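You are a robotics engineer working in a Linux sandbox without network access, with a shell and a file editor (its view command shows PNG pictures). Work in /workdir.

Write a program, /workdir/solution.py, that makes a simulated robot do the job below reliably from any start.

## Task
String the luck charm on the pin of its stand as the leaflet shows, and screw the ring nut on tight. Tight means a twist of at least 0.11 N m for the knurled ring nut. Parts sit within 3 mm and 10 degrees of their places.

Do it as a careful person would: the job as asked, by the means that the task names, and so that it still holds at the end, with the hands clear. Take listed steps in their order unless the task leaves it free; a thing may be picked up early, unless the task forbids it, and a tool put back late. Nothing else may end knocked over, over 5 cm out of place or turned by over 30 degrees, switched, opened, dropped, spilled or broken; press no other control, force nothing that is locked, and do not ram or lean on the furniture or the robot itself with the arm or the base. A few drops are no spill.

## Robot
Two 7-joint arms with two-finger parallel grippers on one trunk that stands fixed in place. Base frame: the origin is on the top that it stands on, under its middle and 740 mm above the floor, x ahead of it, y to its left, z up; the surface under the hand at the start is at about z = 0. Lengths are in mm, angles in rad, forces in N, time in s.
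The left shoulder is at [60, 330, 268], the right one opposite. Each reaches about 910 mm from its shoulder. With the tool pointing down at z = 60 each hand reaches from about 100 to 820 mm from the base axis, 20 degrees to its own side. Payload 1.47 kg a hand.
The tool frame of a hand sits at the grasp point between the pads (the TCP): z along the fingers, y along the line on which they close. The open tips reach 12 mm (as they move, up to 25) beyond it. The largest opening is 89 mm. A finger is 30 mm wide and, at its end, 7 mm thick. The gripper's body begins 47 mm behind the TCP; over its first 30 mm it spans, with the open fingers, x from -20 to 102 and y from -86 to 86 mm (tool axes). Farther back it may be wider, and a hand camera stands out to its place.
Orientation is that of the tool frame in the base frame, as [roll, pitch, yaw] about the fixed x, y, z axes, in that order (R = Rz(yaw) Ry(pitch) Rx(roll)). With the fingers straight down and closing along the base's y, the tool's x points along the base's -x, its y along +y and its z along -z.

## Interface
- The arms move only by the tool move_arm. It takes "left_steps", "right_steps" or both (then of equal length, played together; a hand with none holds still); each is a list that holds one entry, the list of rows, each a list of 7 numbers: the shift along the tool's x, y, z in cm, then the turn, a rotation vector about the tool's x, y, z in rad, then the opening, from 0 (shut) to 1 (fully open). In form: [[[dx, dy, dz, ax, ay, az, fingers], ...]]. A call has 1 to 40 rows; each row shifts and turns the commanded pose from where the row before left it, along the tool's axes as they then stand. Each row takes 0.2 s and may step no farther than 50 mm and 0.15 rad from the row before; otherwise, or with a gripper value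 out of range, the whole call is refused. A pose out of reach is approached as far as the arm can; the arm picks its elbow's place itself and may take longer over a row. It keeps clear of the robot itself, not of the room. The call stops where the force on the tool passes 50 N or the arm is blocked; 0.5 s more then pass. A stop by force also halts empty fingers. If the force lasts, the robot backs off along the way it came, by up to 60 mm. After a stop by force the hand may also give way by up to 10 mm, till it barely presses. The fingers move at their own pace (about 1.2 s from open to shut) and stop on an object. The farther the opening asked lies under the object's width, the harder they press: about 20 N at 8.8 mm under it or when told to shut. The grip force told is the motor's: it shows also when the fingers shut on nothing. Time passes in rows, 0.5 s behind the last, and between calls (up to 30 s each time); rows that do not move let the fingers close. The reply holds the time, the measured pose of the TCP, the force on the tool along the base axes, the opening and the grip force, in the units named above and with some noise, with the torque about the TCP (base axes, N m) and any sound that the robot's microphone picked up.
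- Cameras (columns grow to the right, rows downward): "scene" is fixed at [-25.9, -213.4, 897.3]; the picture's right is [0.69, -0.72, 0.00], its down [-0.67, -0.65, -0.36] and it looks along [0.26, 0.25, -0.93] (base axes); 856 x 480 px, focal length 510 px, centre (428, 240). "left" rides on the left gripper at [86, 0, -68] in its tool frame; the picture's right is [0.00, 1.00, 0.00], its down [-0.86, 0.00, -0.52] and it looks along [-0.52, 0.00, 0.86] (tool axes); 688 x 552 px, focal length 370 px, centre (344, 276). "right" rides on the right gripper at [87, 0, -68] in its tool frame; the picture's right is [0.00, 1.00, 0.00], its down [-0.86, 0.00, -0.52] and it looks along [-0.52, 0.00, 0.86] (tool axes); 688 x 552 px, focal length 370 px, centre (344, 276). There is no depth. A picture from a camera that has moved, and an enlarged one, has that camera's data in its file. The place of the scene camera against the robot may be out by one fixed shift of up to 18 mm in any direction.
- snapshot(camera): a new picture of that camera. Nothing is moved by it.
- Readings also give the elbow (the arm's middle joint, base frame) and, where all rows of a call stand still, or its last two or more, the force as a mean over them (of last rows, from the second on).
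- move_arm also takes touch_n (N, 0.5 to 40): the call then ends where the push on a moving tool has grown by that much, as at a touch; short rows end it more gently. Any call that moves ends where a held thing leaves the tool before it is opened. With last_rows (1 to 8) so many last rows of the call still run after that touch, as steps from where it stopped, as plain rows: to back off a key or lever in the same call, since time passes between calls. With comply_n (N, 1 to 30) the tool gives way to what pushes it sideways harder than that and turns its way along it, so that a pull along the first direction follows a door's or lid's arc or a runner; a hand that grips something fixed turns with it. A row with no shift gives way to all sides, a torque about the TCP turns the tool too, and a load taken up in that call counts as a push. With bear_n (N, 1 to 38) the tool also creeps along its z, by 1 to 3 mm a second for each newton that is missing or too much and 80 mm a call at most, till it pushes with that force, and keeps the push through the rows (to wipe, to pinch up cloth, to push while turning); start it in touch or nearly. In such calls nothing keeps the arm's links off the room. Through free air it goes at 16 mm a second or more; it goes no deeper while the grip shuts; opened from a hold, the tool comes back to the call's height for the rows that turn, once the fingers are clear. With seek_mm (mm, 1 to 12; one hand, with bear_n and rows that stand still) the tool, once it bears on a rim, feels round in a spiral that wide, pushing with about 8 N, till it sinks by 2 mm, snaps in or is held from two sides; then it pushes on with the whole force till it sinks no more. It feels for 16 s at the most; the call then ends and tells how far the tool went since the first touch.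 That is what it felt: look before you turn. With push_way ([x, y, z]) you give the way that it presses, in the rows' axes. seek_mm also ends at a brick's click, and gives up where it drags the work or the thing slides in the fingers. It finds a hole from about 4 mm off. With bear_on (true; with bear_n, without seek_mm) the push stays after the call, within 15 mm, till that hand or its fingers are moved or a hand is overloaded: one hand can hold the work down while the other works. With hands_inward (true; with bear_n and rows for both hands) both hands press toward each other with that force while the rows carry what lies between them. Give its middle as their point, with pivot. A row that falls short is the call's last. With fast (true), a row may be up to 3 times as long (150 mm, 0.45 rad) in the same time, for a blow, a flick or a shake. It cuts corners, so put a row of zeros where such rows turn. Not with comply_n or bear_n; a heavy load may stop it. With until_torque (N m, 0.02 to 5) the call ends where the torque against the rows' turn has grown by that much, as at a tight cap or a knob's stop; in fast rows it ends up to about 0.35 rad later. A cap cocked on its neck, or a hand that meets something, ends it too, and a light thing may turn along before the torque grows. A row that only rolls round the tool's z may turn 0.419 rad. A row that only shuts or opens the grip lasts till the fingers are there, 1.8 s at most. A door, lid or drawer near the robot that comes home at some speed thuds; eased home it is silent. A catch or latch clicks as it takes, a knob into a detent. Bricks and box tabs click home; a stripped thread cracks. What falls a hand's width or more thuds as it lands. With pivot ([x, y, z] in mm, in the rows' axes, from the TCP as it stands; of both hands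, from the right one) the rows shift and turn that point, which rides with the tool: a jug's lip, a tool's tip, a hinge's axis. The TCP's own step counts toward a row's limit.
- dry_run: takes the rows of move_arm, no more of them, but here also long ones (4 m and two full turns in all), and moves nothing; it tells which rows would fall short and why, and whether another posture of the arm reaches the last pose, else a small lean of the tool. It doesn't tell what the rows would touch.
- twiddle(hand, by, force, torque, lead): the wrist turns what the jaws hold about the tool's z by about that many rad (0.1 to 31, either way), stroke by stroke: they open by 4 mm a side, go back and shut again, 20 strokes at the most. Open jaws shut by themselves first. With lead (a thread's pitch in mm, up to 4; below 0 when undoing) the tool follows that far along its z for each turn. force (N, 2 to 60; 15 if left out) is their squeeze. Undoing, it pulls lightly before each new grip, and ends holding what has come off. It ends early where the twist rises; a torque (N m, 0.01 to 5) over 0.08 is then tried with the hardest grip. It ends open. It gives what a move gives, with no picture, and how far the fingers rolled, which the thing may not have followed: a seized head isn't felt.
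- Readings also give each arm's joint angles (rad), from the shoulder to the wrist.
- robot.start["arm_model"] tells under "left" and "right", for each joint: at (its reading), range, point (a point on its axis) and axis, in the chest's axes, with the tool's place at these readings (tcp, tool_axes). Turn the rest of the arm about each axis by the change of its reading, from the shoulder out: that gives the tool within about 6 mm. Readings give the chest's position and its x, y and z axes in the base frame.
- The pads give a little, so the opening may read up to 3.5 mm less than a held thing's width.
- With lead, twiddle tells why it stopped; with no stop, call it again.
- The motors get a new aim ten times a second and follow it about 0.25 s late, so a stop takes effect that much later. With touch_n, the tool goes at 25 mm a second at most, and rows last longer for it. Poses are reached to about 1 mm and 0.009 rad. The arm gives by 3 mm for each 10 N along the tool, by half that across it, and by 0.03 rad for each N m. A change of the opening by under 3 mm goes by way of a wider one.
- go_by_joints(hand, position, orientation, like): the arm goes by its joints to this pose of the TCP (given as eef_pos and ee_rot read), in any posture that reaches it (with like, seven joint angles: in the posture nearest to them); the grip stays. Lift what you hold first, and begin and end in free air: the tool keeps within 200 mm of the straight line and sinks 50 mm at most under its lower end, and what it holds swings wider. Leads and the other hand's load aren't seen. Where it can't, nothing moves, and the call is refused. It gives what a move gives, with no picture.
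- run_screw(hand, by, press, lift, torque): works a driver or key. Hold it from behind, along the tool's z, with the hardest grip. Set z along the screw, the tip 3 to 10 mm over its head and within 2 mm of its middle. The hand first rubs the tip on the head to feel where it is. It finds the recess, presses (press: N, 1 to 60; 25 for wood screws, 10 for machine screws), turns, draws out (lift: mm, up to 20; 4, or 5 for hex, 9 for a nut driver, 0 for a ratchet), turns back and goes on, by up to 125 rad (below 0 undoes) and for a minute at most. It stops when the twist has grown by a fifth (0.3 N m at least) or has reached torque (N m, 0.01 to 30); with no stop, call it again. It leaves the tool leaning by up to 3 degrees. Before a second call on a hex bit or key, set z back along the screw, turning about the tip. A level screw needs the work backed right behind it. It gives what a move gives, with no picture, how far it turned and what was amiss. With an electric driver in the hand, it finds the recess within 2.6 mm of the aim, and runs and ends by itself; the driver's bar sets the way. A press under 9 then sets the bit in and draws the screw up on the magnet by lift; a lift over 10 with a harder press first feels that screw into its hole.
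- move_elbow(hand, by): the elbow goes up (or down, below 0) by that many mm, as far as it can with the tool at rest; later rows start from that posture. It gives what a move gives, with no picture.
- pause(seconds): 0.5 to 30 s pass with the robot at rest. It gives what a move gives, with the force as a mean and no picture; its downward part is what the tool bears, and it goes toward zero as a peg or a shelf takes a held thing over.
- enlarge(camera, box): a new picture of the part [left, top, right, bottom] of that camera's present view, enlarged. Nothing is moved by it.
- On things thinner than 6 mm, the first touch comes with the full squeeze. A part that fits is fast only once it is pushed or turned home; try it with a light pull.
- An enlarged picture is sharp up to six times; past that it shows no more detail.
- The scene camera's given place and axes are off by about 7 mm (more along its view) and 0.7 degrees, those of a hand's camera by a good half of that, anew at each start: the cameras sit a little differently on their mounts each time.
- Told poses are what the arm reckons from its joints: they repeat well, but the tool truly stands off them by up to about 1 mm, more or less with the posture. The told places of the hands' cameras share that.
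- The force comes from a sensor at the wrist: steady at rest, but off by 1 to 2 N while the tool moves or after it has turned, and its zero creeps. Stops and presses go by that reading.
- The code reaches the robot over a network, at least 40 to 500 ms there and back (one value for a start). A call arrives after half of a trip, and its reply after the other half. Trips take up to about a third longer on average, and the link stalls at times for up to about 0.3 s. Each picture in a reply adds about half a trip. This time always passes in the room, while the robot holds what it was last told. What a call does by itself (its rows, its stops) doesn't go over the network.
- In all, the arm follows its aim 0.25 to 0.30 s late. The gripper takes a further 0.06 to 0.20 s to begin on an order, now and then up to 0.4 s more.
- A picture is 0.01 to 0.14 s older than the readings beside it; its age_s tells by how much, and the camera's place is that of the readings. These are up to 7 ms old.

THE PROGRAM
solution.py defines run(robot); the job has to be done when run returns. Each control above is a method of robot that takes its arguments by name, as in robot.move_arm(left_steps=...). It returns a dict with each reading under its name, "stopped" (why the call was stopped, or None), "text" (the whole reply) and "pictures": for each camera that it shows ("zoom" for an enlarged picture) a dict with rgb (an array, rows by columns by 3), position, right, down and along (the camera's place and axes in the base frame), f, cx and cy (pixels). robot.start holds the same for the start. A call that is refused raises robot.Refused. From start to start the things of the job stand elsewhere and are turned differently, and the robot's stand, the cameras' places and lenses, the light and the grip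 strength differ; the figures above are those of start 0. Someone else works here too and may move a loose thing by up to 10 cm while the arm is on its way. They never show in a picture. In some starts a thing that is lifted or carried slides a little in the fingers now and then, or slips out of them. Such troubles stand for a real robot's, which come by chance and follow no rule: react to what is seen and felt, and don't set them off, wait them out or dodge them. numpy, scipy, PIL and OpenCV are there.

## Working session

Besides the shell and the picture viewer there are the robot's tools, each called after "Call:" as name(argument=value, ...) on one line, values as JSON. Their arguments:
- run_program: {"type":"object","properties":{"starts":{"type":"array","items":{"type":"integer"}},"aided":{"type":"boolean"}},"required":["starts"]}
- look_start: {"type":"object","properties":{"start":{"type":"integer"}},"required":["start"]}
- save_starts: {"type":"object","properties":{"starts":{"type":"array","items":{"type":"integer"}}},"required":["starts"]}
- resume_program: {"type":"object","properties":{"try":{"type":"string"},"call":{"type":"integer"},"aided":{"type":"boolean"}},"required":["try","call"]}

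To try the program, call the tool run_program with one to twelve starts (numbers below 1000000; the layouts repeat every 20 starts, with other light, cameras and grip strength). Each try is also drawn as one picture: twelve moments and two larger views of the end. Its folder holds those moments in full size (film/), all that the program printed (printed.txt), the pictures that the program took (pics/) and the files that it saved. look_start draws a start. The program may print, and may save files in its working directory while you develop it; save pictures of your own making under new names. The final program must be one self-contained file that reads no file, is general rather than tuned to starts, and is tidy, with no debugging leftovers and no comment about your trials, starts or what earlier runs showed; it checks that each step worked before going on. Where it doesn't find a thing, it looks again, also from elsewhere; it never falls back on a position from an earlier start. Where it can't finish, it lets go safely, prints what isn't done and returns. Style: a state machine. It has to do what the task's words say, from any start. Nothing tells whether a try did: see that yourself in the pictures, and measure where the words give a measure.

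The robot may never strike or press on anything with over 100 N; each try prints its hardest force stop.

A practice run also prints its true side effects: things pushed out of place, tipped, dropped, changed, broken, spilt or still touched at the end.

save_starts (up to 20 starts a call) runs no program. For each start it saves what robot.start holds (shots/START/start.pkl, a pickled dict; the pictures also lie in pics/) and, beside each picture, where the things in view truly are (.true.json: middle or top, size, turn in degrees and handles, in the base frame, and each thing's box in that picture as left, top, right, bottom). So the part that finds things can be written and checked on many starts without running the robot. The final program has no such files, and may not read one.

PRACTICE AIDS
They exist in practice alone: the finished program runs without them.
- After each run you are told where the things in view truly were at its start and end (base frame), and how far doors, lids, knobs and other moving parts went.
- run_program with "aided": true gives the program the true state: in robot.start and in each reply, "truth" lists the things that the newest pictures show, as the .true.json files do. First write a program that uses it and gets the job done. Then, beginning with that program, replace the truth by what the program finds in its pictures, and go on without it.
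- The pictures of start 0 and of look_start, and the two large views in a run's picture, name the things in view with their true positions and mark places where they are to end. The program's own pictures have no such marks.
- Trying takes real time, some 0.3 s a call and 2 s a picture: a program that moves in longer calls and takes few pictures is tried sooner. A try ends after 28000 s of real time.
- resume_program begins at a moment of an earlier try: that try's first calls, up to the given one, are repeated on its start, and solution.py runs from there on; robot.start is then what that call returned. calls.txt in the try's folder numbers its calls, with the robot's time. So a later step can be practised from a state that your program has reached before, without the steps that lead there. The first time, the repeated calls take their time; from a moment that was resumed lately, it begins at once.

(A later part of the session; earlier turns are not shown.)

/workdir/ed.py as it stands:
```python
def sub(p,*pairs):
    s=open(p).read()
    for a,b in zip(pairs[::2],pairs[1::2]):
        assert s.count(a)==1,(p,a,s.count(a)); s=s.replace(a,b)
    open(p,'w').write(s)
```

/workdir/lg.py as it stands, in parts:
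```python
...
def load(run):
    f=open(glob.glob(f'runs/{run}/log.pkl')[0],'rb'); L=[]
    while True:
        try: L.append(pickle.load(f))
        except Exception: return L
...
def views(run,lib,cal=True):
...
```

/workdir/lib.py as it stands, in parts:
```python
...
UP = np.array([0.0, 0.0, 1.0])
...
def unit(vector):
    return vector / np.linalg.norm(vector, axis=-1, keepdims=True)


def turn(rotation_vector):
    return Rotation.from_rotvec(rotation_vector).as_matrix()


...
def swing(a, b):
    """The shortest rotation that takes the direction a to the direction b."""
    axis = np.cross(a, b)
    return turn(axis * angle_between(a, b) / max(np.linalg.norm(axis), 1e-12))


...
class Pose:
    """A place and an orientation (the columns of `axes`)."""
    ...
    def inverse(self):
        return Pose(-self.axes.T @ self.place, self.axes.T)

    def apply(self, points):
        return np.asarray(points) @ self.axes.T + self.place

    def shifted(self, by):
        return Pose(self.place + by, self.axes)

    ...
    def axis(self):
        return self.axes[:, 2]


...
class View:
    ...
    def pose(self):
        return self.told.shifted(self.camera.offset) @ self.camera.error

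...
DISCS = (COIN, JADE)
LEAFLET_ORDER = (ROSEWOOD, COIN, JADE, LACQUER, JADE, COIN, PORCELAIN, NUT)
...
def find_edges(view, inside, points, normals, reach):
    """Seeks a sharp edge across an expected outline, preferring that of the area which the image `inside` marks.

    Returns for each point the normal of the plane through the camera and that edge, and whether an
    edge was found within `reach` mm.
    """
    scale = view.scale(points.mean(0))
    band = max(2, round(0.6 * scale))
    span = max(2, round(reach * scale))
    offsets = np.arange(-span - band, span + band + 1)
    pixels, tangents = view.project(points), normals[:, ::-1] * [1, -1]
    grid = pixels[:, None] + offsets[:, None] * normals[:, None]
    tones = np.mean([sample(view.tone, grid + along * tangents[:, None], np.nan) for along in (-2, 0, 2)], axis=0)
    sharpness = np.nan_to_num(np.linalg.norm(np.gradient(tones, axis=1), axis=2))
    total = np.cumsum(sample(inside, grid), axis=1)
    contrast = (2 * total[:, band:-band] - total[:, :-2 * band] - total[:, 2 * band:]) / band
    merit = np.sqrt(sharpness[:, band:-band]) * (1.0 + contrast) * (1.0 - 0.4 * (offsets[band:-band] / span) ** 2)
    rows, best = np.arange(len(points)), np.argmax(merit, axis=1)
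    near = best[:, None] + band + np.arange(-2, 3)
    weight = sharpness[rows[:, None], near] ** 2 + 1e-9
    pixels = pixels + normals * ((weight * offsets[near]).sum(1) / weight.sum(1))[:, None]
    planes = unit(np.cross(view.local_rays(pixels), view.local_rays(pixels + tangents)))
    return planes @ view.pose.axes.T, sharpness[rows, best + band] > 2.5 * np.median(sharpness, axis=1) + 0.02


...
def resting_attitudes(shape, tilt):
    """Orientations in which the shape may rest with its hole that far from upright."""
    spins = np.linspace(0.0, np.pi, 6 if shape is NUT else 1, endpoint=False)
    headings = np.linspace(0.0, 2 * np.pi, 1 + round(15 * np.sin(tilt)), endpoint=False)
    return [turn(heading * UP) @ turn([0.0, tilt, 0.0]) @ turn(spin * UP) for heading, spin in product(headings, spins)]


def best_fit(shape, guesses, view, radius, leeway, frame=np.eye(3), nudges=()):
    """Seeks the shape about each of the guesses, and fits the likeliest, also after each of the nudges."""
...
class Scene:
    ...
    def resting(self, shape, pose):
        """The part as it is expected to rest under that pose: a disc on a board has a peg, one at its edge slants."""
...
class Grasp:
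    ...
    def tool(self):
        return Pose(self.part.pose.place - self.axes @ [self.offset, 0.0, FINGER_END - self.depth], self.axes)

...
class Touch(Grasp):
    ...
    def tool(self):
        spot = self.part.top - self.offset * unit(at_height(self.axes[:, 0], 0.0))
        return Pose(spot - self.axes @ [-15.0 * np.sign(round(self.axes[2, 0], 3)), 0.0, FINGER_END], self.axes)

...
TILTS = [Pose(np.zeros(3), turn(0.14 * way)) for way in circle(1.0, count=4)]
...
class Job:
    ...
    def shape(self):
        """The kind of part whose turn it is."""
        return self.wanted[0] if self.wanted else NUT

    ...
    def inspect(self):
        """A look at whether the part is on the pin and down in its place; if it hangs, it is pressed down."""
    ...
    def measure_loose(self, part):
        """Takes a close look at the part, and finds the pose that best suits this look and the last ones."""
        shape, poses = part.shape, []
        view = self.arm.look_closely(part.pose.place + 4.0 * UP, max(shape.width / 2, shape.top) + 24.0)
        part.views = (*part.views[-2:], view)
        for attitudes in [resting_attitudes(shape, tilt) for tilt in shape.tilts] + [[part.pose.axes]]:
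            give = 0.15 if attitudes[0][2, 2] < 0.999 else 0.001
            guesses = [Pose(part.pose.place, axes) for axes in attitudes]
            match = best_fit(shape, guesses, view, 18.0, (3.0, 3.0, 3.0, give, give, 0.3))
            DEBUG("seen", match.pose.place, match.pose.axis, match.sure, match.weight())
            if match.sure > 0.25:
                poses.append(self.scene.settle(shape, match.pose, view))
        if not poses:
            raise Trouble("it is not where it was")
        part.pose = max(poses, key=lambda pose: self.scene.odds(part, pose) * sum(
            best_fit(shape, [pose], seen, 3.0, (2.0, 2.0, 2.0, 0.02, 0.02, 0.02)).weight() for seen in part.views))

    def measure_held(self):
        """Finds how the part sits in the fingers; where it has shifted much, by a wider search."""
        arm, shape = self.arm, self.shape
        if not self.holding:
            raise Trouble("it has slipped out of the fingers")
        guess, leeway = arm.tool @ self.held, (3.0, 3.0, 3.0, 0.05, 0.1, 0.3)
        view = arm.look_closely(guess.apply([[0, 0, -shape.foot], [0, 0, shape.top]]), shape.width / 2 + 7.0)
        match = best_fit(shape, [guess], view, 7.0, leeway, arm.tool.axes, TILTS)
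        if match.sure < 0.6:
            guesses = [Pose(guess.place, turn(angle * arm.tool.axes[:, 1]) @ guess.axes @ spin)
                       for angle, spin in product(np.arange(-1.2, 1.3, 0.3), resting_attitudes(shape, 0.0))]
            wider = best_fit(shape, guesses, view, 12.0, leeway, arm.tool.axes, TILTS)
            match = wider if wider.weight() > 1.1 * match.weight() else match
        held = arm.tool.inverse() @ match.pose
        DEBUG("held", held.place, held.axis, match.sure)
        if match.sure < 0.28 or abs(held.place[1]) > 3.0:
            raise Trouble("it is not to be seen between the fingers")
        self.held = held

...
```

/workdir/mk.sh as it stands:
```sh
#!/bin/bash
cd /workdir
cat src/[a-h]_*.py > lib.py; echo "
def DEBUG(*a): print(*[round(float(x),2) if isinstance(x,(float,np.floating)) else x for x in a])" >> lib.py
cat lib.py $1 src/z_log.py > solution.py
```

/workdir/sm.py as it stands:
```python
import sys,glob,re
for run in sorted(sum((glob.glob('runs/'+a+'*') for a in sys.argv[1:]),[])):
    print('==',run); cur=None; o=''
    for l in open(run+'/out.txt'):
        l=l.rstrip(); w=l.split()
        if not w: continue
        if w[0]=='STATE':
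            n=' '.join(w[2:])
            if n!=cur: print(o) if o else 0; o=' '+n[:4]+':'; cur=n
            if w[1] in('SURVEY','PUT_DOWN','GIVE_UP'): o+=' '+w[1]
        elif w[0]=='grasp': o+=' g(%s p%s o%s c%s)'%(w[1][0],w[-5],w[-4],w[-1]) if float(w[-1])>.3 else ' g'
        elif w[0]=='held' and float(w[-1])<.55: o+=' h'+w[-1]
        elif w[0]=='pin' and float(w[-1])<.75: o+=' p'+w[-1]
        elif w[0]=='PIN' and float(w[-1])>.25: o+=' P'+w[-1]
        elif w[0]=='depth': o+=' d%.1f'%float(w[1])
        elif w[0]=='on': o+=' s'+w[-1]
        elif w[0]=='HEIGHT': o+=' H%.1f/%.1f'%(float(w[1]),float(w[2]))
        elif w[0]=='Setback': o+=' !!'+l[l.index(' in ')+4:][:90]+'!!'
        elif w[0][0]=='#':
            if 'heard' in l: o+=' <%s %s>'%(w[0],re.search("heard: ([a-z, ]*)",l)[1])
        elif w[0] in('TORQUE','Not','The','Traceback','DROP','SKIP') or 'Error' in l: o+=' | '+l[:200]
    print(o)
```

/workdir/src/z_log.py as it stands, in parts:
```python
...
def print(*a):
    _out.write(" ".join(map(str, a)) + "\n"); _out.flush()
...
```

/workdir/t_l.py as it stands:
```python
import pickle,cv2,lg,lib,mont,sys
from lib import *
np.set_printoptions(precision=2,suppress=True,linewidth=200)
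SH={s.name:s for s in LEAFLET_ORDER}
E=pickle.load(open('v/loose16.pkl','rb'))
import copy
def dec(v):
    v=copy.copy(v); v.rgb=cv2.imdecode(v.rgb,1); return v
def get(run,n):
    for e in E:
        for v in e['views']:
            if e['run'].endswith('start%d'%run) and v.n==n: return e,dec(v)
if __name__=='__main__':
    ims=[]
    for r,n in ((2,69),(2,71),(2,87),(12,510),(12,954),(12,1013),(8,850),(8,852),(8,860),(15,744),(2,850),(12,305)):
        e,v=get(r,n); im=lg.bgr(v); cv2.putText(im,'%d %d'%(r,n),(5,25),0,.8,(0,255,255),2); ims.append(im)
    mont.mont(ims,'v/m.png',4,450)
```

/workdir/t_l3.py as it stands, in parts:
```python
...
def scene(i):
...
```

View /workdir/v/m.png

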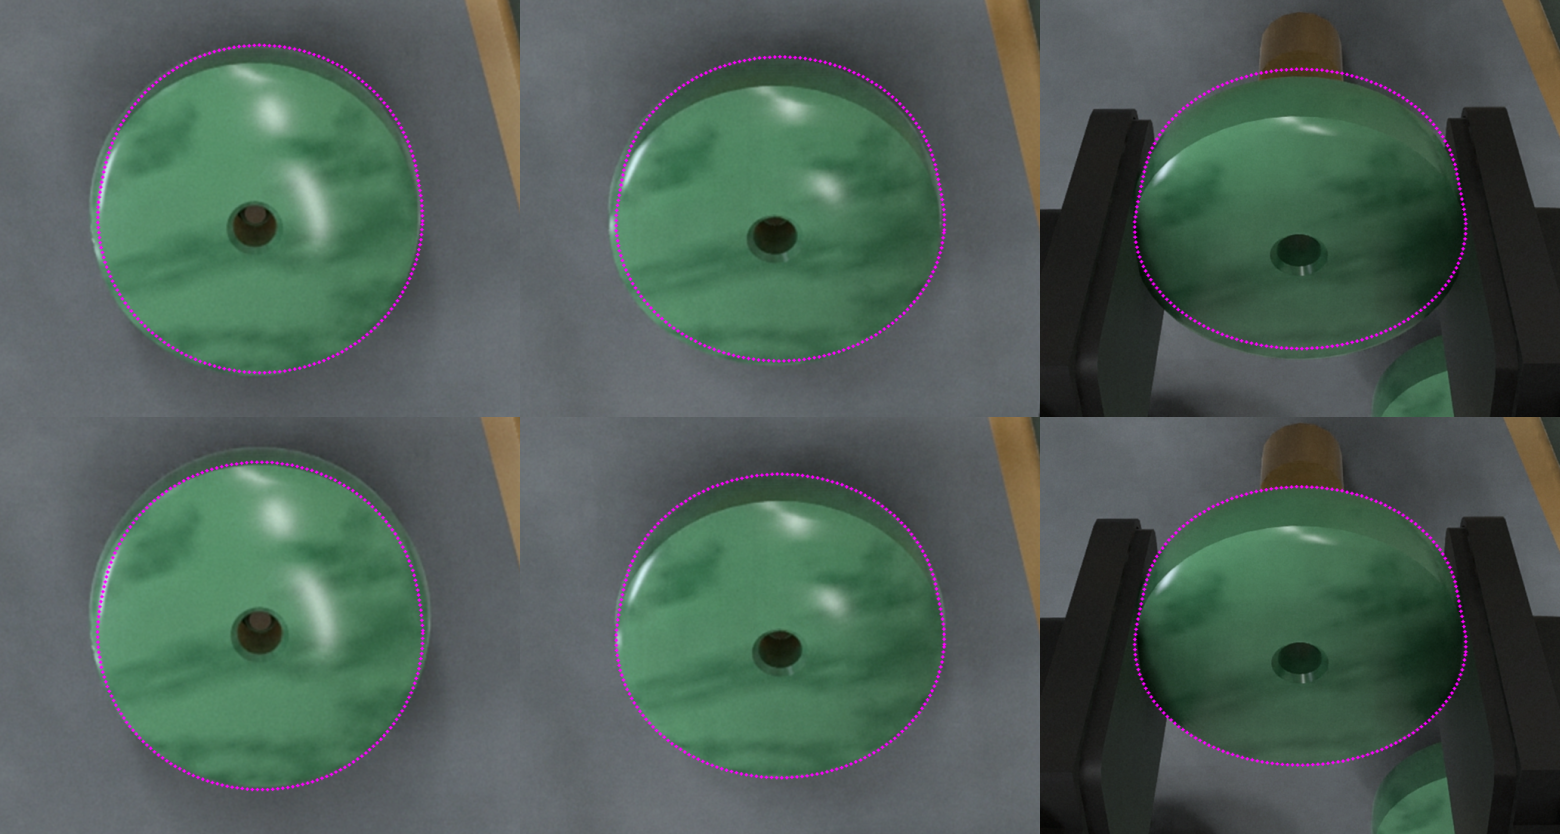

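```bash
cd /workdir && cat mkdata.py t_l3.py tr.py; ls -la /tmp/*.pkl 2>/dev/null
```

```text
# collect loose-part looks with truth
import lg,lib,sys,glob,pickle,re,numpy as np,cv2
out=[]
for run in sorted(sum((glob.glob('runs/'+a+'*') for a in sys.argv[2:]),[])):
    name=run[5:]
    L,A,V=lg.views(name,lib); V={v.n:v for v in V if v.kind=='enlarge'}
    n=0; ep=None
    for l in open(run+'/out.txt'):
        w=l.split()
        if not w: continue
        if w[0][0]=='#': n=int(w[0][1:])
        if w[0]=='STATE':
            ep=dict(run=name,shape=' '.join(w[2:]),views=[],guess=None) if w[1]=='APPROACH' else None
            if ep: out.append(ep)
        elif w[0]=='grasp' and ep and ep['guess'] is None: ep['guess']=np.array(l[l.index('[')+1:l.index(']')].split(),float)
        elif w[0][0]=='#' and w[1]=='enlarge' and ep and n in V:
            v=V[n]; v.rgb=cv2.imencode('.png',v.rgb)[1]; ep['views'].append(v)
    del L,V
out=[e for e in out if e['views']]
pickle.dump(out,open(sys.argv[1],'wb')); print(len(out))
from t_l import *
import time,tr
TS={'rosewood bead':ROSEWOOD,'lacquer bead':LACQUER,'porcelain bead':PORCELAIN,'large brass coin':COIN,'jade disc':JADE,'knurled ring nut':NUT,'amber bead':AMBER,'onyx bead':ONYX}
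def scene(i):
    S=Scene.__new__(Scene); S.platforms=[]; S.bare_pegs=[]; S.parts=[]; S.side_wall={9:-496,16:-592}.get(i,-645)
    for t in tr.truth(i):
        P=Pose(at_height(t['centre'],0),turn(np.radians(t['yaw']+90)*UP))
        if 'leaflet' in t['name']: S.leaflet=Block(P,LEAFLET_SIZE,LEAFLET_FACE)
        elif 'stand' in t['name']: S.stand=Block(Pose(P.place,turn(np.radians(t["yaw"])*UP)),STAND_SIZE); S.platforms.append(S.stand)
        elif 'board' in t['name']: S.platforms.append(Block(P,BOARD_SIZE))
        elif TS.get(t['name']) in DISCS: S.bare_pegs.append(Column(at_height(t['centre'],22),7))
    return S
if __name__=='__main__':
  lib.DEBUG=lambda *a:None
  if len(sys.argv)>3: E=pickle.load(open(sys.argv[3],'rb'))
  class A: pass
  for k,e in enumerate(E):
    if k%2!=int(sys.argv[1]) or sys.argv[2] not in e['shape']: continue
    i=int(e['run'].split('start')[1]); J=Job.__new__(Job); J.scene=scene(i%20); J.arm=A(); sh=SH[e['shape']]
    part=Part(sh,Pose(e['guess'],np.eye(3))); o=''; t0=time.time(); bad=0
    for v in e['views']:
        v=dec(v); J.arm.look_closely=lambda *a:v
        try: J.measure_loose(part)
        except Trouble: o+=' LOST'
        p=part.pose.place+(10.5*part.pose.axis if sh is NUT else 0)
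        T=[t for t in v.truth or [] if TS.get(t['name']) is sh]
        ti=np.degrees(np.arccos(np.clip(part.pose.axis[2],-1,1)))
        if not T: o+=' ?%.0f'%ti; continue
        t=min(T,key=lambda t:np.linalg.norm(p-t['centre'])); er=np.linalg.norm(p-t['centre']); tt=t['tilt']
        if sh is not NUT: ti=min(ti,180-ti); tt=min(tt,180-tt)
        if er>3.5 or abs(ti-tt)>12: o+=' [#%d e%.0f t%.0f/%.0f]'%(v.n,er,ti,tt); bad=1
        else: o+=' t%.0f'%tt
    if bad or 'LOST' in o or '?' in o: print(i,sh.name[:4],o,'%.1fs'%((time.time()-t0)/len(e['views'])),flush=True)
import json,pickle
def truth(s):
    out={}
    for c in ['scene','left','right']:
        for t in json.load(open(f'shots/{s}/pics/000_{c}.true.json'))['things']:
            out[(t['name'],tuple(t['centre']))]=t
    return list(out.values())
def start(s): return pickle.load(open(f'shots/{s}/start.pkl','rb'))
```

```bash
cd /workdir && cat > mkd2.py <<'E'
import lg,lib,sys,glob,pickle,re,numpy as np,cv2
from lib import *
SH={s.name:s for s in LEAFLET_ORDER}
out=[]
for run in sorted(sum((glob.glob('runs/'+a+'*') for a in sys.argv[2:]),[])):
    name=run[5:]
    L,A,V=lg.views(name,lib); V={v.n:v for v in V if v.kind=='enlarge'}
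    n=0; cnt={}
    for l in open(run+'/out.txt'):
        w=l.split()
        if not w: continue
        if w[0][0]=='#': n=int(w[0][1:])
        if w[0]=='STATE': st=w[1]; sh=' '.join(w[2:]); k=0
        if w[0] in('held','seen') and n in V and V[n].truth and k<(2 if st=='APPROACH' else 1):
            v=V.pop(n); k+=1
            m=re.findall(r'\[(.*?)\]',l); p,a=[np.array(x.split(),float) for x in m[:2]]
            P=Pose(p,swing(UP,unit(a+1e-4)))
            if w[0]=='held': P=v.tool@P
            T=[t for t in v.truth if sh in t['name']]
            if not T or sh=='ring nut': continue
            t=min(T,key=lambda t:np.linalg.norm(P.place-t['centre']))
            if np.linalg.norm(P.place-t['centre'])>15 or (w[0]=='seen' and t['tilt']>3): continue
            v.rgb=cv2.imencode('.png',v.rgb)[1]; v.truth=None
            out.append(dict(run=name,shape=sh,kind=w[0],v=v,true=Pose(np.array(t['centre'],float),P.axes)))
    del L,V
pickle.dump(out,open(sys.argv[1],'wb')); print(len(out))
E
timeout 500 python3 mkd2.py /tmp/d2.pkl 011 015 018; ls -la /tmp/d2.pkl
cat > t_b.py <<'E'
import sys,pickle,copy,re,numpy as np,cv2,lib,inspect
from lib import *
SH={s.name:s for s in LEAFLET_ORDER}
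D=pickle.load(open('/tmp/d2.pkl','rb'))
src=inspect.getsource(lib.find_edges)
for base in sys.argv[1:]:
    exec(src.replace('(1.0 + contrast)','(%s + contrast)'%base),lib.__dict__)
    R={}; rng=np.random.default_rng(0)
    for d in D:
        v=copy.copy(d['v']); v.rgb=cv2.imdecode(v.rgb,1); sh=SH[d['shape']]; t=d['true']; P=[]
        ray=unit(t.place-v.pose.place)
        for dz in (0,-5,5):
            g=t.shifted(dz*ray+rng.normal(0,1,3))
            if d['kind']=='held': m=best_fit(sh,[g],v,7.0,(3.0, 3.0, 3.0, 0.05, 0.1, 0.3),v.tool.axes,TILTS)
            else: m=best_fit(sh,[g],v,7.0,(3,3,3,.001,.001,.3))
            P.append(m.pose.apply(-sh.foot*UP))
        e=np.array(P)-t.apply(-sh.foot*UP)
        R.setdefault((d['kind'],sh.name[:4]),[]).append([np.hypot(*e[0,:2]),np.hypot(*e[1:,:2].T).max(),np.hypot(*np.ptp(e,axis=0)[:2])])
    print('base',base)
    for k in sorted(R):
        r=np.array(R[k]); print(' ',k,len(r),'err med %.2f >2.2: %d | perturbed >2.2: %d | spread med %.2f >1: %d'%(np.median(r[:,0]),(r[:,0]>2.2).sum(),(r[:,1]>2.2).sum(),np.median(r[:,2]),(r[:,2]>1).sum()),flush=True)
E
```

```text
491
-rw-r--r-- 1 agent agent 223517552 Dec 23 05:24 /tmp/d2.pkl
```

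```bash
cd /workdir && export OMP_NUM_THREADS=1; (timeout 560 python3 t_b.py 1.0 0.15 > /tmp/b1.txt &  timeout 560 python3 t_b.py 0.5 0.3 > /tmp/b2.txt; wait); cat /tmp/b1.txt /tmp/b2.txt
```

```text
base 1.0
  ('held', 'bras') 70 err med 0.79 >2.2: 0 | perturbed >2.2: 2 | spread med 0.45 >1: 4
  ('held', 'jade') 71 err med 0.74 >2.2: 1 | perturbed >2.2: 7 | spread med 0.24 >1: 7
  ('held', 'lacq') 34 err med 1.13 >2.2: 0 | perturbed >2.2: 0 | spread med 0.38 >1: 1
  ('held', 'porc') 32 err med 0.72 >2.2: 0 | perturbed >2.2: 0 | spread med 0.71 >1: 12
  ('held', 'rose') 36 err med 0.82 >2.2: 2 | perturbed >2.2: 3 | spread med 0.37 >1: 3
  ('seen', 'bras') 68 err med 0.82 >2.2: 0 | perturbed >2.2: 0 | spread med 0.23 >1: 0
  ('seen', 'jade') 70 err med 0.76 >2.2: 1 | perturbed >2.2: 5 | spread med 0.10 >1: 5
  ('seen', 'lacq') 36 err med 0.70 >2.2: 0 | perturbed >2.2: 1 | spread med 0.81 >1: 10
  ('seen', 'porc') 32 err med 0.71 >2.2: 0 | perturbed >2.2: 2 | spread med 1.42 >1: 27
  ('seen', 'rose') 42 err med 0.90 >2.2: 0 | perturbed >2.2: 2 | spread med 0.46 >1: 3
base 0.15
  ('held', 'bras') 70 err med 0.80 >2.2: 0 | perturbed >2.2: 0 | spread med 0.45 >1: 3
  ('held', 'jade') 71 err med 0.77 >2.2: 0 | perturbed >2.2: 6 | spread med 0.27 >1: 6
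  ('held', 'lacq') 34 err med 1.15 >2.2: 2 | perturbed >2.2: 0 | spread med 0.49 >1: 2
  ('held', 'porc') 32 err med 0.75 >2.2: 0 | perturbed >2.2: 2 | spread med 0.91 >1: 14
  ('held', 'rose') 36 err med 0.94 >2.2: 1 | perturbed >2.2: 2 | spread med 0.48 >1: 6
  ('seen', 'bras') 68 err med 0.81 >2.2: 0 | perturbed >2.2: 0 | spread med 0.21 >1: 0
  ('seen', 'jade') 70 err med 0.73 >2.2: 0 | perturbed >2.2: 0 | spread med 0.10 >1: 0
  ('seen', 'lacq') 36 err med 0.69 >2.2: 0 | perturbed >2.2: 1 | spread med 1.00 >1: 18
  ('seen', 'porc') 32 err med 0.78 >2.2: 0 | perturbed >2.2: 2 | spread med 1.55 >1: 27
  ('seen', 'rose') 42 err med 0.90 >2.2: 0 | perturbed >2.2: 2 | spread med 0.68 >1: 11
base 0.5
  ('held', 'bras') 70 err med 0.81 >2.2: 0 | perturbed >2.2: 2 | spread med 0.43 >1: 2
  ('held', 'jade') 71 err med 0.75 >2.2: 1 | perturbed >2.2: 7 | spread med 0.29 >1: 7
  ('held', 'lacq') 34 err med 1.15 >2.2: 0 | perturbed >2.2: 1 | spread med 0.44 >1: 1
  ('held', 'porc') 32 err med 0.67 >2.2: 0 | perturbed >2.2: 1 | spread med 0.78 >1: 15
  ('held', 'rose') 36 err med 0.91 >2.2: 1 | perturbed >2.2: 2 | spread med 0.34 >1: 2
  ('seen', 'bras') 68 err med 0.82 >2.2: 0 | perturbed >2.2: 0 | spread med 0.21 >1: 0
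  ('seen', 'jade') 70 err med 0.76 >2.2: 1 | perturbed >2.2: 1 | spread med 0.10 >1: 1
  ('seen', 'lacq') 36 err med 0.74 >2.2: 0 | perturbed >2.2: 1 | spread med 0.91 >1: 15
  ('seen', 'porc') 32 err med 0.76 >2.2: 0 | perturbed >2.2: 1 | spread med 1.42 >1: 28
  ('seen', 'rose') 42 err med 0.91 >2.2: 1 | perturbed >2.2: 2 | spread med 0.50 >1: 4
base 0.3
  ('held', 'bras') 70 err med 0.81 >2.2: 0 | perturbed >2.2: 1 | spread med 0.48 >1: 4
  ('held', 'jade') 71 err med 0.76 >2.2: 0 | perturbed >2.2: 7 | spread med 0.27 >1: 7
  ('held', 'lacq') 34 err med 1.14 >2.2: 0 | perturbed >2.2: 2 | spread med 0.40 >1: 1
  ('held', 'porc') 32 err med 0.66 >2.2: 0 | perturbed >2.2: 0 | spread med 0.93 >1: 12
  ('held', 'rose') 36 err med 0.83 >2.2: 1 | perturbed >2.2: 1 | spread med 0.41 >1: 5
  ('seen', 'bras') 68 err med 0.81 >2.2: 0 | perturbed >2.2: 0 | spread med 0.22 >1: 0
  ('seen', 'jade') 70 err med 0.76 >2.2: 0 | perturbed >2.2: 1 | spread med 0.10 >1: 1
  ('seen', 'lacq') 36 err med 0.73 >2.2: 0 | perturbed >2.2: 1 | spread med 0.92 >1: 17
  ('seen', 'porc') 32 err med 0.77 >2.2: 0 | perturbed >2.2: 2 | spread med 1.38 >1: 27
  ('seen', 'rose') 42 err med 0.99 >2.2: 1 | perturbed >2.2: 3 | spread med 0.59 >1: 5
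```

```bash
cd /workdir && python3 - <<'E'
from ed import sub
sub('src/c_shape.py','* (1.0 + contrast) *','* (0.3 + contrast) *')
sub('src/g_job.py',
'''        for attitudes in [resting_attitudes(shape, tilt) for tilt in shape.tilts] + [[part.pose.axes]]:
            give = 0.15 if attitudes[0][2, 2] < 0.999 else 0.001
            guesses = [Pose(part.pose.place, axes) for axes in attitudes]
''','''        families = [[Pose(part.pose.place, axes) for axes in resting_attitudes(shape, tilt)] for tilt in shape.tilts]
        for guesses in [*families, [part.pose], [self.scene.resting(shape, part.pose).pose]]:
            give = 0.15 if guesses[0].axis[2] < 0.999 else 0.001
''',
'''        if match.sure < 0.6:
            guesses = [Pose(guess.place, turn(angle * arm.tool.axes[:, 1]) @ guess.axes @ spin)
                       for angle, spin in product(np.arange(-1.2, 1.3, 0.3), resting_attitudes(shape, 0.0))]
''','''        if match.sure < (0.75 if shape in DISCS else 0.6):
            tilts = [turn(angle * arm.tool.axes[:, 1]) for angle in np.arange(-1.2, 1.3, 0.3)]
            guesses = [Pose(guess.place + depth * view.pose.axis, tilt @ guess.axes @ spin)
                       for depth, tilt, spin in product((0.0, -5.0, 5.0), tilts, resting_attitudes(shape, 0.0))]
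''')
E
./mk.sh; cat > t_b2.py <<'E'
import sys,pickle,copy,re,numpy as np,cv2,lib,time
from lib import *
lib.DEBUG=lambda *a:None
SH={s.name:s for s in LEAFLET_ORDER}
D=[d for d in pickle.load(open('/tmp/d2.pkl','rb')) if d['kind']=='held'][int(sys.argv[1])::2]
class J(Job):
    holding=True; shape=None
    def __init__(s): pass
class A: pass
R={}; rng=np.random.default_rng(0)
for d in D:
    v=copy.copy(d['v']); v.rgb=cv2.imdecode(v.rgb,1); sh=SH[d['shape']]; t=d['true']; P=[]
    ray=unit(t.place-v.pose.place); j=J(); j.shape=sh; j.arm=A(); j.arm.tool=v.tool; j.arm.look_closely=lambda *a:v; t0=time.time()
    for dz in (0,-5,5):
        j.held=v.tool.inverse()@t.shifted(dz*ray+rng.normal(0,.7,3))
        try: j.measure_held()
        except Trouble: print('LOST',d['run'],v.n)
        P.append((v.tool@j.held).apply(-sh.foot*UP))
    e=np.array(P)-t.apply(-sh.foot*UP)
    if np.hypot(*e[:,:2].T).max()>2.2: print(d['run'],v.n,sh.name,np.hypot(*e[:,:2].T).round(1))
    R.setdefault((d['kind'],sh.name[:4]),[]).append([np.hypot(*e[0,:2]),np.hypot(*e[1:,:2].T).max(),np.hypot(*np.ptp(e,axis=0)[:2]),time.time()-t0])
for k in sorted(R):
    r=np.array(R[k]); print(' ',k,len(r),'err med %.2f >2.2: %d | perturbed >2.2: %d | spread med %.2f >1: %d  %.1fs'%(np.median(r[:,0]),(r[:,0]>2.2).sum(),(r[:,1]>2.2).sum(),np.median(r[:,2]),(r[:,2]>1).sum(),r[:,3].max()/3),flush=True)
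E
export OMP_NUM_THREADS=1; (timeout 560 python3 t_b2.py 0 > /tmp/b1.txt &  timeout 560 python3 t_b2.py 1 > /tmp/b2.txt; wait); cat /tmp/b1.txt /tmp/b2.txt
```

```text
011_start21 181 lacquer bead [2.8 0.3 1.4]
015_start33 303 porcelain bead [1.4 0.5 2.3]
  ('held', 'bras') 35 err med 0.87 >2.2: 0 | perturbed >2.2: 0 | spread med 0.44 >1: 2  0.1s
  ('held', 'jade') 36 err med 0.81 >2.2: 0 | perturbed >2.2: 0 | spread med 0.25 >1: 0  0.3s
  ('held', 'lacq') 17 err med 1.16 >2.2: 1 | perturbed >2.2: 0 | spread med 0.63 >1: 1  0.3s
  ('held', 'porc') 16 err med 0.70 >2.2: 0 | perturbed >2.2: 1 | spread med 0.88 >1: 6  0.3s
  ('held', 'rose') 18 err med 1.02 >2.2: 0 | perturbed >2.2: 0 | spread med 0.44 >1: 0  0.3s
011_start27 54 rosewood bead [2.8 2.3 3.6]
015_start26 160 lacquer bead [1.9 1.8 2.3]
  ('held', 'bras') 35 err med 0.77 >2.2: 0 | perturbed >2.2: 0 | spread med 0.42 >1: 1  0.1s
  ('held', 'jade') 35 err med 0.76 >2.2: 0 | perturbed >2.2: 0 | spread med 0.26 >1: 0  0.1s
  ('held', 'lacq') 17 err med 1.12 >2.2: 0 | perturbed >2.2: 1 | spread med 0.49 >1: 1  0.3s
  ('held', 'porc') 16 err med 0.67 >2.2: 0 | perturbed >2.2: 0 | spread med 0.89 >1: 6  0.2s
  ('held', 'rose') 18 err med 0.81 >2.2: 1 | perturbed >2.2: 1 | spread med 0.35 >1: 1  0.3s
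```

Call:
run_program(starts=[20,26,54,55,58,59,47], aided=true)

```text
start 20: the program ran to its end; ended at 645 s after 326 calls; force stops 0; side effects: none; picture: runs/019_start20/film.png
truly, at the start (base frame, mm): stringing stand middle [245.0, -15.0, 106.0], turned 168.0 degrees; rosewood bead middle [367.0, 256.0, 9.0], turned -83.0 degrees; large brass coin middle [235.0, -150.0, 19.0], turned -90.0 degrees; jade disc middle [305.0, -150.0, 23.0], turned -90.0 degrees; lacquer bead middle [285.0, 221.0, 21.0], turned 12.0 degrees; jade disc middle [305.0, -225.0, 23.0], turned -90.0 degrees; large brass coin middle [235.0, -225.0, 19.0], turned -90.0 degrees; porcelain bead middle [173.0, 255.0, 9.0], turned 151.0 degrees; knurled ring nut middle [351.0, -90.0, 19.0], turned 176.0 degrees; luck charm leaflet middle [477.0, -54.0, 133.0], turned -90.0 degrees; amber bead middle [308.0, 149.0, 18.0], turned -92.0 degrees; coin board middle [270.0, -215.0, 11.0], turned -90.0 degrees; bead board middle [275.0, 215.0, 4.0], turned -92.0 degrees; onyx bead middle [243.0, 281.0, 17.0], turned -92.0 degrees
truly, at the end (base frame, mm): stringing stand middle [245.0, -15.0, 106.0], turned 168.0 degrees; rosewood bead middle [245.0, -15.0, 127.0], turned -133.0 degrees; jade disc middle [245.0, -15.0, 143.0], turned -52.0 degrees; lacquer bead middle [245.0, -15.0, 160.0], turned -39.0 degrees; jade disc middle [244.0, -15.0, 178.0], turned -36.0 degrees; large brass coin middle [245.0, -15.0, 184.0], turned -57.0 degrees; porcelain bead middle [245.0, -15.0, 193.0], turned 138.0 degrees; knurled ring nut middle [245.0, -15.0, 221.0], turned 116.0 degrees; red t-shirt middle [149.0, 757.0, 43.0], its own corners (two of the hem, then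 the upper outer ends) [[68.0, 769.0, 7.0], [157.0, 784.0, 6.0], [168.0, 657.0, 6.0], [95.0, 833.0, 7.0]], the middle of its top edge [237.0, 697.0, 7.0], 16% lying open; onyx bead middle [243.0, 281.0, 17.0], turned -92.0 degrees; coin board middle [270.0, -215.0, 11.0], turned -90.0 degrees; bamboo washing basket middle [50.0, 750.0, 38.0], turned -90.0 degrees; bead board middle [275.0, 215.0, 4.0], turned -92.0 degrees

start 26: the program ran to its end; ended at 1095 s after 568 calls; force stops 0; side effects: none; picture: runs/019_start26/film.png
truly, at the start (base frame, mm): stringing stand middle [341.0, 40.0, 106.0], turned -91.0 degrees; rosewood bead middle [264.0, -95.0, 9.0], turned -38.0 degrees; large brass coin middle [335.0, -100.0, 19.0], turned -90.0 degrees; jade disc middle [405.0, -100.0, 23.0], turned -90.0 degrees; lacquer bead middle [241.0, 234.0, 13.0], turned -103.0 degrees; jade disc middle [405.0, -175.0, 23.0], turned -90.0 degrees; large brass coin middle [335.0, -175.0, 19.0], turned -90.0 degrees; porcelain bead middle [473.0, 326.0, 9.0], turned 143.0 degrees; knurled ring nut middle [456.0, -209.0, 21.0], turned -78.0 degrees; coin board middle [370.0, -165.0, 11.0], turned -90.0 degrees; luck charm leaflet middle [569.0, 39.0, 133.0], turned -92.0 degrees; amber bead middle [405.0, 170.0, 18.0], turned -90.0 degrees; bead board middle [370.0, 235.0, 4.0], turned -90.0 degrees; onyx bead middle [335.0, 300.0, 17.0], turned -90.0 degrees
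truly, at the end (base frame, mm): stringing stand middle [341.0, 40.0, 106.0], turned -91.0 degrees; jade disc middle [341.0, 40.0, 143.0], turned -71.0 degrees; lacquer bead middle [341.0, 39.0, 160.0], turned -116.0 degrees; jade disc middle [341.0, 40.0, 178.0], turned -70.0 degrees; large brass coin middle [342.0, 40.0, 184.0], turned -55.0 degrees; porcelain bead middle [341.0, 39.0, 193.0], turned 110.0 degrees; knurled ring nut middle [341.0, 40.0, 221.0], turned 156.0 degrees; onyx bead middle [335.0, 300.0, 17.0], turned -90.0 degrees; bead board middle [370.0, 235.0, 4.0], turned -90.0 degrees; coin board middle [370.0, -165.0, 11.0], turned -90.0 degrees

start 54: the program ran to its end; ended at 721 s after 368 calls; force stops 0; side effects: none; picture: runs/019_start54/film.png
truly, at the start (base frame, mm): stringing stand middle [172.0, -1.0, 106.0], turned -91.0 degrees; rosewood bead middle [126.0, 136.0, 9.0], turned 171.0 degrees; large brass coin middle [185.0, -150.0, 19.0], turned -90.0 degrees; jade disc middle [255.0, -150.0, 23.0], turned -90.0 degrees; lacquer bead middle [344.0, 273.0, 13.0], turned 102.0 degrees; jade disc middle [255.0, -225.0, 23.0], turned -90.0 degrees; large brass coin middle [185.0, -225.0, 19.0], turned -90.0 degrees; porcelain bead middle [237.0, 168.0, 17.0], turned 132.0 degrees; knurled ring nut middle [313.0, -258.0, 19.0], turned 126.0 degrees; luck charm leaflet middle [418.0, -4.0, 133.0], turned -87.0 degrees; amber bead middle [255.0, 120.0, 18.0], turned -90.0 degrees; bead board middle [220.0, 185.0, 4.0], turned -90.0 degrees; coin board middle [220.0, -215.0, 11.0], turned -90.0 degrees
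truly, at the end (base frame, mm): stringing stand middle [172.0, -1.0, 106.0], turned -91.0 degrees; jade disc middle [172.0, -1.0, 143.0], turned -40.0 degrees; lacquer bead middle [172.0, -1.0, 160.0], turned -163.0 degrees; jade disc middle [172.0, -1.0, 178.0], turned -52.0 degrees; large brass coin middle [171.0, -1.0, 184.0], turned -73.0 degrees; porcelain bead middle [172.0, -1.0, 193.0], turned 85.0 degrees; knurled ring nut middle [172.0, -1.0, 221.0], turned 148.0 degrees; onyx bead middle [185.0, 250.0, 17.0], turned -90.0 degrees; coin board middle [219.0, -215.0, 11.0], turned -90.0 degrees

start 55: the program ran to its end; ended at 682 s after 324 calls; force stops 0; side effects: none; picture: runs/019_start55/film.png
truly, at the start (base frame, mm): stringing stand middle [293.0, -63.0, 106.0], turned -88.0 degrees; rosewood bead middle [206.0, 109.0, 9.0], turned 176.0 degrees; large brass coin middle [285.0, -200.0, 19.0], turned -90.0 degrees; jade disc middle [355.0, -200.0, 23.0], turned -90.0 degrees; lacquer bead middle [224.0, 187.0, 13.0], turned 67.0 degrees; jade disc middle [355.0, -275.0, 23.0], turned -90.0 degrees; large brass coin middle [285.0, -275.0, 19.0], turned -90.0 degrees; porcelain bead middle [364.0, 265.0, 9.0], turned -169.0 degrees; luck charm leaflet middle [518.0, -116.0, 133.0], turned -88.0 degrees; amber bead middle [355.0, 70.0, 18.0], turned -90.0 degrees; bead board middle [320.0, 135.0, 4.0], turned -90.0 degrees; coin board middle [320.0, -265.0, 11.0], turned -90.0 degrees; onyx bead middle [285.0, 200.0, 17.0], turned -90.0 degrees
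truly, at the end (base frame, mm): stringing stand middle [293.0, -63.0, 106.0], turned -88.0 degrees; rosewood bead middle [293.0, -63.0, 127.0], turned 140.0 degrees; jade disc middle [292.0, -63.0, 143.0], turned -51.0 degrees; lacquer bead middle [293.0, -63.0, 160.0], turned 75.0 degrees; jade disc middle [292.0, -63.0, 178.0], turned -62.0 degrees; large brass coin middle [293.0, -62.0, 184.0], turned -44.0 degrees; porcelain bead middle [293.0, -63.0, 193.0], turned 148.0 degrees; knurled ring nut middle [293.0, -63.0, 221.0], turned -48.0 degrees; red t-shirt middle [199.0, 707.0, 43.0], its own corners (two of the hem, then the upper outer ends) [[118.0, 719.0, 7.0], [207.0, 734.0, 6.0], [218.0, 607.0, 6.0], [145.0, 783.0, 7.0]], the middle of its top edge [287.0, 647.0, 7.0], 16% lying open; bamboo washing basket middle [100.0, 700.0, 38.0], turned -90.0 degrees; coin board middle [320.0, -265.0, 11.0], turned -90.0 degrees; onyx bead middle [285.0, 200.0, 17.0], turned -90.0 degrees

start 58: the program ran to its end; ended at 615 s after 329 calls; force stops 0; side effects: none; picture: runs/019_start58/film.png
truly, at the start (base frame, mm): stringing stand middle [284.0, 85.0, 106.0], turned -109.0 degrees; rosewood bead middle [135.0, 146.0, 9.0], turned 43.0 degrees; large brass coin middle [235.0, -50.0, 19.0], turned -90.0 degrees; jade disc middle [305.0, -50.0, 23.0], turned -90.0 degrees; lacquer bead middle [351.0, 224.0, 13.0], turned 14.0 degrees; jade disc middle [305.0, -125.0, 23.0], turned -90.0 degrees; large brass coin middle [235.0, -125.0, 19.0], turned -90.0 degrees; porcelain bead middle [380.0, 387.0, 9.0], turned 29.0 degrees; knurled ring nut middle [307.0, -189.0, 27.0], turned 46.0 degrees; luck charm leaflet middle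 [480.0, 85.0, 133.0], turned -90.0 degrees; coin board middle [270.0, -115.0, 11.0], turned -90.0 degrees; amber bead middle [293.0, 249.0, 18.0], turned -88.0 degrees; bead board middle [256.0, 313.0, 4.0], turned -88.0 degrees; onyx bead middle [218.0, 376.0, 17.0], turned -88.0 degrees
truly, at the end (base frame, mm): stringing stand middle [284.0, 85.0, 106.0], turned -109.0 degrees; jade disc middle [284.0, 85.0, 143.0], turned -72.0 degrees; lacquer bead middle [284.0, 85.0, 160.0], turned 43.0 degrees; jade disc middle [284.0, 86.0, 178.0], turned -52.0 degrees; large brass coin middle [284.0, 85.0, 184.0], turned -61.0 degrees; porcelain bead middle [284.0, 85.0, 193.0], turned -24.0 degrees; knurled ring nut middle [284.0, 85.0, 221.0], turned 57.0 degrees; onyx bead middle [218.0, 376.0, 17.0], turned -88.0 degrees; bead board middle [256.0, 313.0, 4.0], turned -88.0 degrees; amber bead middle [293.0, 249.0, 18.0], turned -88.0 degrees; coin board middle [270.0, -115.0, 11.0], turned -90.0 degrees

start 59: the program ran to its end; ended at 679 s after 327 calls; force stops 0; side effects: none; picture: runs/019_start59/film.png
truly, at the start (base frame, mm): stringing stand middle [252.0, -13.0, 106.0], turned -12.0 degrees; rosewood bead middle [362.0, 286.0, 17.0], turned 17.0 degrees; large brass coin middle [335.0, -150.0, 19.0], turned -90.0 degrees; jade disc middle [405.0, -150.0, 23.0], turned -90.0 degrees; lacquer bead middle [375.0, 214.0, 21.0], turned 96.0 degrees; jade disc middle [405.0, -225.0, 23.0], turned -90.0 degrees; large brass coin middle [335.0, -225.0, 19.0], turned -90.0 degrees; porcelain bead middle [493.0, 263.0, 9.0], turned 90.0 degrees; knurled ring nut middle [456.0, -213.0, 19.0], turned -116.0 degrees; luck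 charm leaflet middle [580.0, -15.0, 133.0], turned -90.0 degrees; amber bead middle [408.0, 150.0, 18.0], turned -85.0 degrees; bead board middle [367.0, 212.0, 4.0], turned -85.0 degrees; coin board middle [370.0, -215.0, 11.0], turned -90.0 degrees; onyx bead middle [326.0, 273.0, 17.0], turned -85.0 degrees
truly, at the end (base frame, mm): stringing stand middle [252.0, -13.0, 106.0], turned -12.0 degrees; rosewood bead middle [252.0, -13.0, 127.0], turned -15.0 degrees; jade disc middle [252.0, -13.0, 143.0], turned -58.0 degrees; lacquer bead middle [252.0, -13.0, 160.0], turned 59.0 degrees; jade disc middle [252.0, -13.0, 178.0], turned -54.0 degrees; large brass coin middle [252.0, -13.0, 184.0], turned -58.0 degrees; porcelain bead middle [252.0, -13.0, 193.0], turned 51.0 degrees; knurled ring nut middle [252.0, -13.0, 221.0], turned -153.0 degrees; bamboo washing basket middle [150.0, 750.0, 38.0], turned -90.0 degrees; onyx bead middle [326.0, 273.0, 17.0], turned -85.0 degrees; coin board middle [370.0, -215.0, 11.0], turned -90.0 degrees; bead board middle [367.0, 212.0, 4.0], turned -85.0 degrees

start 47: the program ran to its end; ended at 684 s after 375 calls; force stops 0; side effects: none; picture: runs/019_start47/film.png
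truly, at the start (base frame, mm): stringing stand middle [189.0, -124.0, 106.0], turned -93.0 degrees; large brass coin middle [185.0, -250.0, 19.0], turned -90.0 degrees; jade disc middle [255.0, -250.0, 23.0], turned -90.0 degrees; lacquer bead middle [337.0, 164.0, 13.0], turned 123.0 degrees; jade disc middle [255.0, -325.0, 23.0], turned -90.0 degrees; large brass coin middle [185.0, -325.0, 19.0], turned -90.0 degrees; porcelain bead middle [317.0, 248.0, 9.0], turned -9.0 degrees; knurled ring nut middle [272.0, -403.0, 27.0], turned 141.0 degrees; luck charm leaflet middle [419.0, -108.0, 133.0], turned -91.0 degrees; amber bead middle [238.0, 34.0, 18.0], turned -90.0 degrees; bead board middle [203.0, 99.0, 4.0], turned -90.0 degrees; onyx bead middle [168.0, 164.0, 17.0], turned -90.0 degrees; coin board middle [220.0, -315.0, 11.0], turned -90.0 degrees
truly, at the end (base frame, mm): stringing stand middle [189.0, -124.0, 106.0], turned -93.0 degrees; jade disc middle [190.0, -124.0, 143.0], turned -53.0 degrees; lacquer bead middle [189.0, -124.0, 160.0], turned 37.0 degrees; jade disc middle [189.0, -124.0, 178.0], turned -43.0 degrees; large brass coin middle [189.0, -124.0, 184.0], turned -56.0 degrees; porcelain bead middle [190.0, -124.0, 193.0], turned 10.0 degrees; knurled ring nut middle [189.0, -124.0, 221.0], turned -178.0 degrees; red t-shirt middle [99.0, 657.0, 43.0], its own corners (two of the hem, then the upper outer ends) [[18.0, 669.0, 7.0], [107.0, 684.0, 6.0], [118.0, 557.0, 6.0], [45.0, 733.0, 7.0]], the middle of its top edge [187.0, 597.0, 7.0], 16% lying open; coin board middle [220.0, -315.0, 11.0], turned -90.0 degrees; bamboo washing basket middle [0.0, 650.0, 38.0], turned -90.0 degrees
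```

```bash
cd /workdir && python3 sm.py 019 | cut -c1-600; grep -c leant runs/019*/out.txt | grep -v :0; tail -qn1 runs/019*/out.txt
```

```text
== runs/019_start20
 rose: SURVEY g h0.37 d6.9 s0.61 H-1.7/0.1
 bras: g P0.28 d7.5 s0.81 H0.1/0.1
 jade: g d8.2 s0.82 H0.1/0.0
 lacq: g d7.0 s0.42 H-1.0/0.1
 jade: g d7.2 s0.67 H0.2/0.4
 bras: g d6.8 s0.74 H0.6/0.1
 porc: g(G p-0.4 o7 c1.59) h0.54 d5.3 s0.59 H-0.6/0.1
 ring: g d6.7 s0.83 H3.0/0.1 s0.84 H-2.4/0.2 | The luck charm is strung, and the ring nut is tight.
== runs/019_start26
 rose: SURVEY g !!PICK: the fingers have shut to 14 mm!! SURVEY g d5.8 s0.49 H-0.4/0.0
 bras: g d6.6 s0.74 H1.2/0.2
 jade: g d7.0 s0.81 H-0.9/0.3
 lacq: g d6.8 s0.4 H-0.6/0.1
 jade: g d6.8 s0.72 H-0.9/0.3
 bras: g d7.3 s0.81 H-0.5/0.2
 porc: g d6.8 s0.39 H-1.9/0.0
 ring: g(G p0.0 o-7 c0.51) g(G p0.0 o-10 c1.36) h0.42 !!PICK: it is not to be seen between the fingers!! SURVEY <#381 thud, thud> !!FIND_PIN: the right arm was stopped (right hand): the held thing left the tool; the comman!! SURVEY g g(G p-0.5 o7 c3.12) !!PICK: it has slipped out of the fingers!! SURVEY g g(G p0.6 o-7 c3.36) PUT_DOWN g d6.0 s0.86 H3.9/0.1 s0.84 H0.1/0.2 | The luck charm is strung, and the ring nut is tight.
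== runs/019_start47
 rose: SURVEY g(G p-0.3 o-10 c3.47) h0.47 h0.47 d1.7 h0.45 d2.0 h0.46 d1.2 h0.45 d3.0 h0.47 d1.9 h0.46 d6.8 s0.58 H-0.6/0.1
 bras: g(G p-0.3 o4 c0.74) d7.7 s0.75 H1.1/0.1
 jade: g d6.8 s0.81 H-0.2/0.1
 lacq: g d7.8 s0.48 H-0.8/0.0
 jade: g(G p-0.2 o0 c0.44) d7.2 s0.75 H-0.2/0.3
 bras: g(G p-0.4 o4 c1.11) d6.4 s0.79 H0.6/0.2
 porc: g d7.6 s0.59 H-0.1/0.1
 ring: g d6.3 s0.8 H3.9/0.1 s0.7 H-0.6/0.1 | The luck charm is strung, and the ring nut is tight.
== runs/019_start54
 rose: SURVEY g(G p0.2 o-4 c0.66) d7.5 s0.61 H-2.5/0.2
 bras: g d6.4 s0.75 H0.4/0.0
 jade: g d7.4 s0.82 H0.7/0.1
 lacq: g !!APPROACH: it is not where it was!! SURVEY g(G p-0.1 o-4 c0.31) d7.4 s0.39 H0.2/0.1
 jade: g d6.5 s0.78 H-0.6/0.3
 bras: g(G p-0.3 o4 c0.73) d8.0 s0.87 H-0.5/0.2
 porc: g d7.4 s0.52 H-0.7/0.1
 ring: g d5.7 s0.83 H4.5/0.1 s0.83 H-0.1/0.1 | The luck charm is strung, and the ring nut is tight.
== runs/019_start55
 rose: SURVEY g d6.8 s0.35 H0.7/0.3
 bras: g d7.3 s0.77 H-0.1/0.0
 jade: g d6.9 s0.85 H-0.8/0.1
 lacq: g d7.5 s0.36 H0.3/0.2
 jade: g d6.7 s0.71 H-0.1/0.2
 bras: g d7.3 s0.87 H-1.1/0.1
 porc: g h0.5 d7.1 s0.49 H-1.5/0.0
 ring: g(G p-0.2 o4 c0.86) d5.6 s0.79 H3.6/0.1 s0.78 H-0.4/0.0 | The luck charm is strung, and the ring nut is tight.
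== runs/019_start58
 rose: SURVEY g h0.44 d7.9 s0.4 H-0.6/0.1
 bras: g d7.6 s0.75 H-0.2/0.1
 jade: g P0.27 d6.8 s0.81 H-0.3/0.1
 lacq: g d6.9 s0.38 H0.1/0.2
 jade: g d6.5 s0.63 H0.1/0.3
 bras: g d7.0 s0.83 H-0.2/0.1
 porc: g d6.5 s0.44 H0.2/0.4
 ring: g d6.0 s0.77 H3.5/0.1 s0.86 H-0.5/0.2 | The luck charm is strung, and the ring nut is tight.
== runs/019_start59
 rose: SURVEY g h0.47 d7.5 s0.57 H0.2/0.0
 bras: g d7.0 s0.84 H1.2/0.1
 jade: g d6.8 s0.86 H-0.9/0.2
 lacq: g d6.8 s0.53 H0.3/0.2
 jade: g d7.3 s0.81 H0.1/0.2
 bras: g d7.1 s0.89 H-1.5/0.1
 porc: g d7.2 s0.63 H-0.5/0.1
 ring: g(G p0.0 o7 c0.31) d5.6 s0.75 H4.0/0.1 s0.78 H-0.5/0.3 | The luck charm is strung, and the ring nut is tight.
real time 1016 cpu 38
real time 1622 cpu 138
real time 1060 cpu 48
real time 1100 cpu 46
real time 1044 cpu 36
real time 999 cpu 35
real time 1008 cpu 33
```

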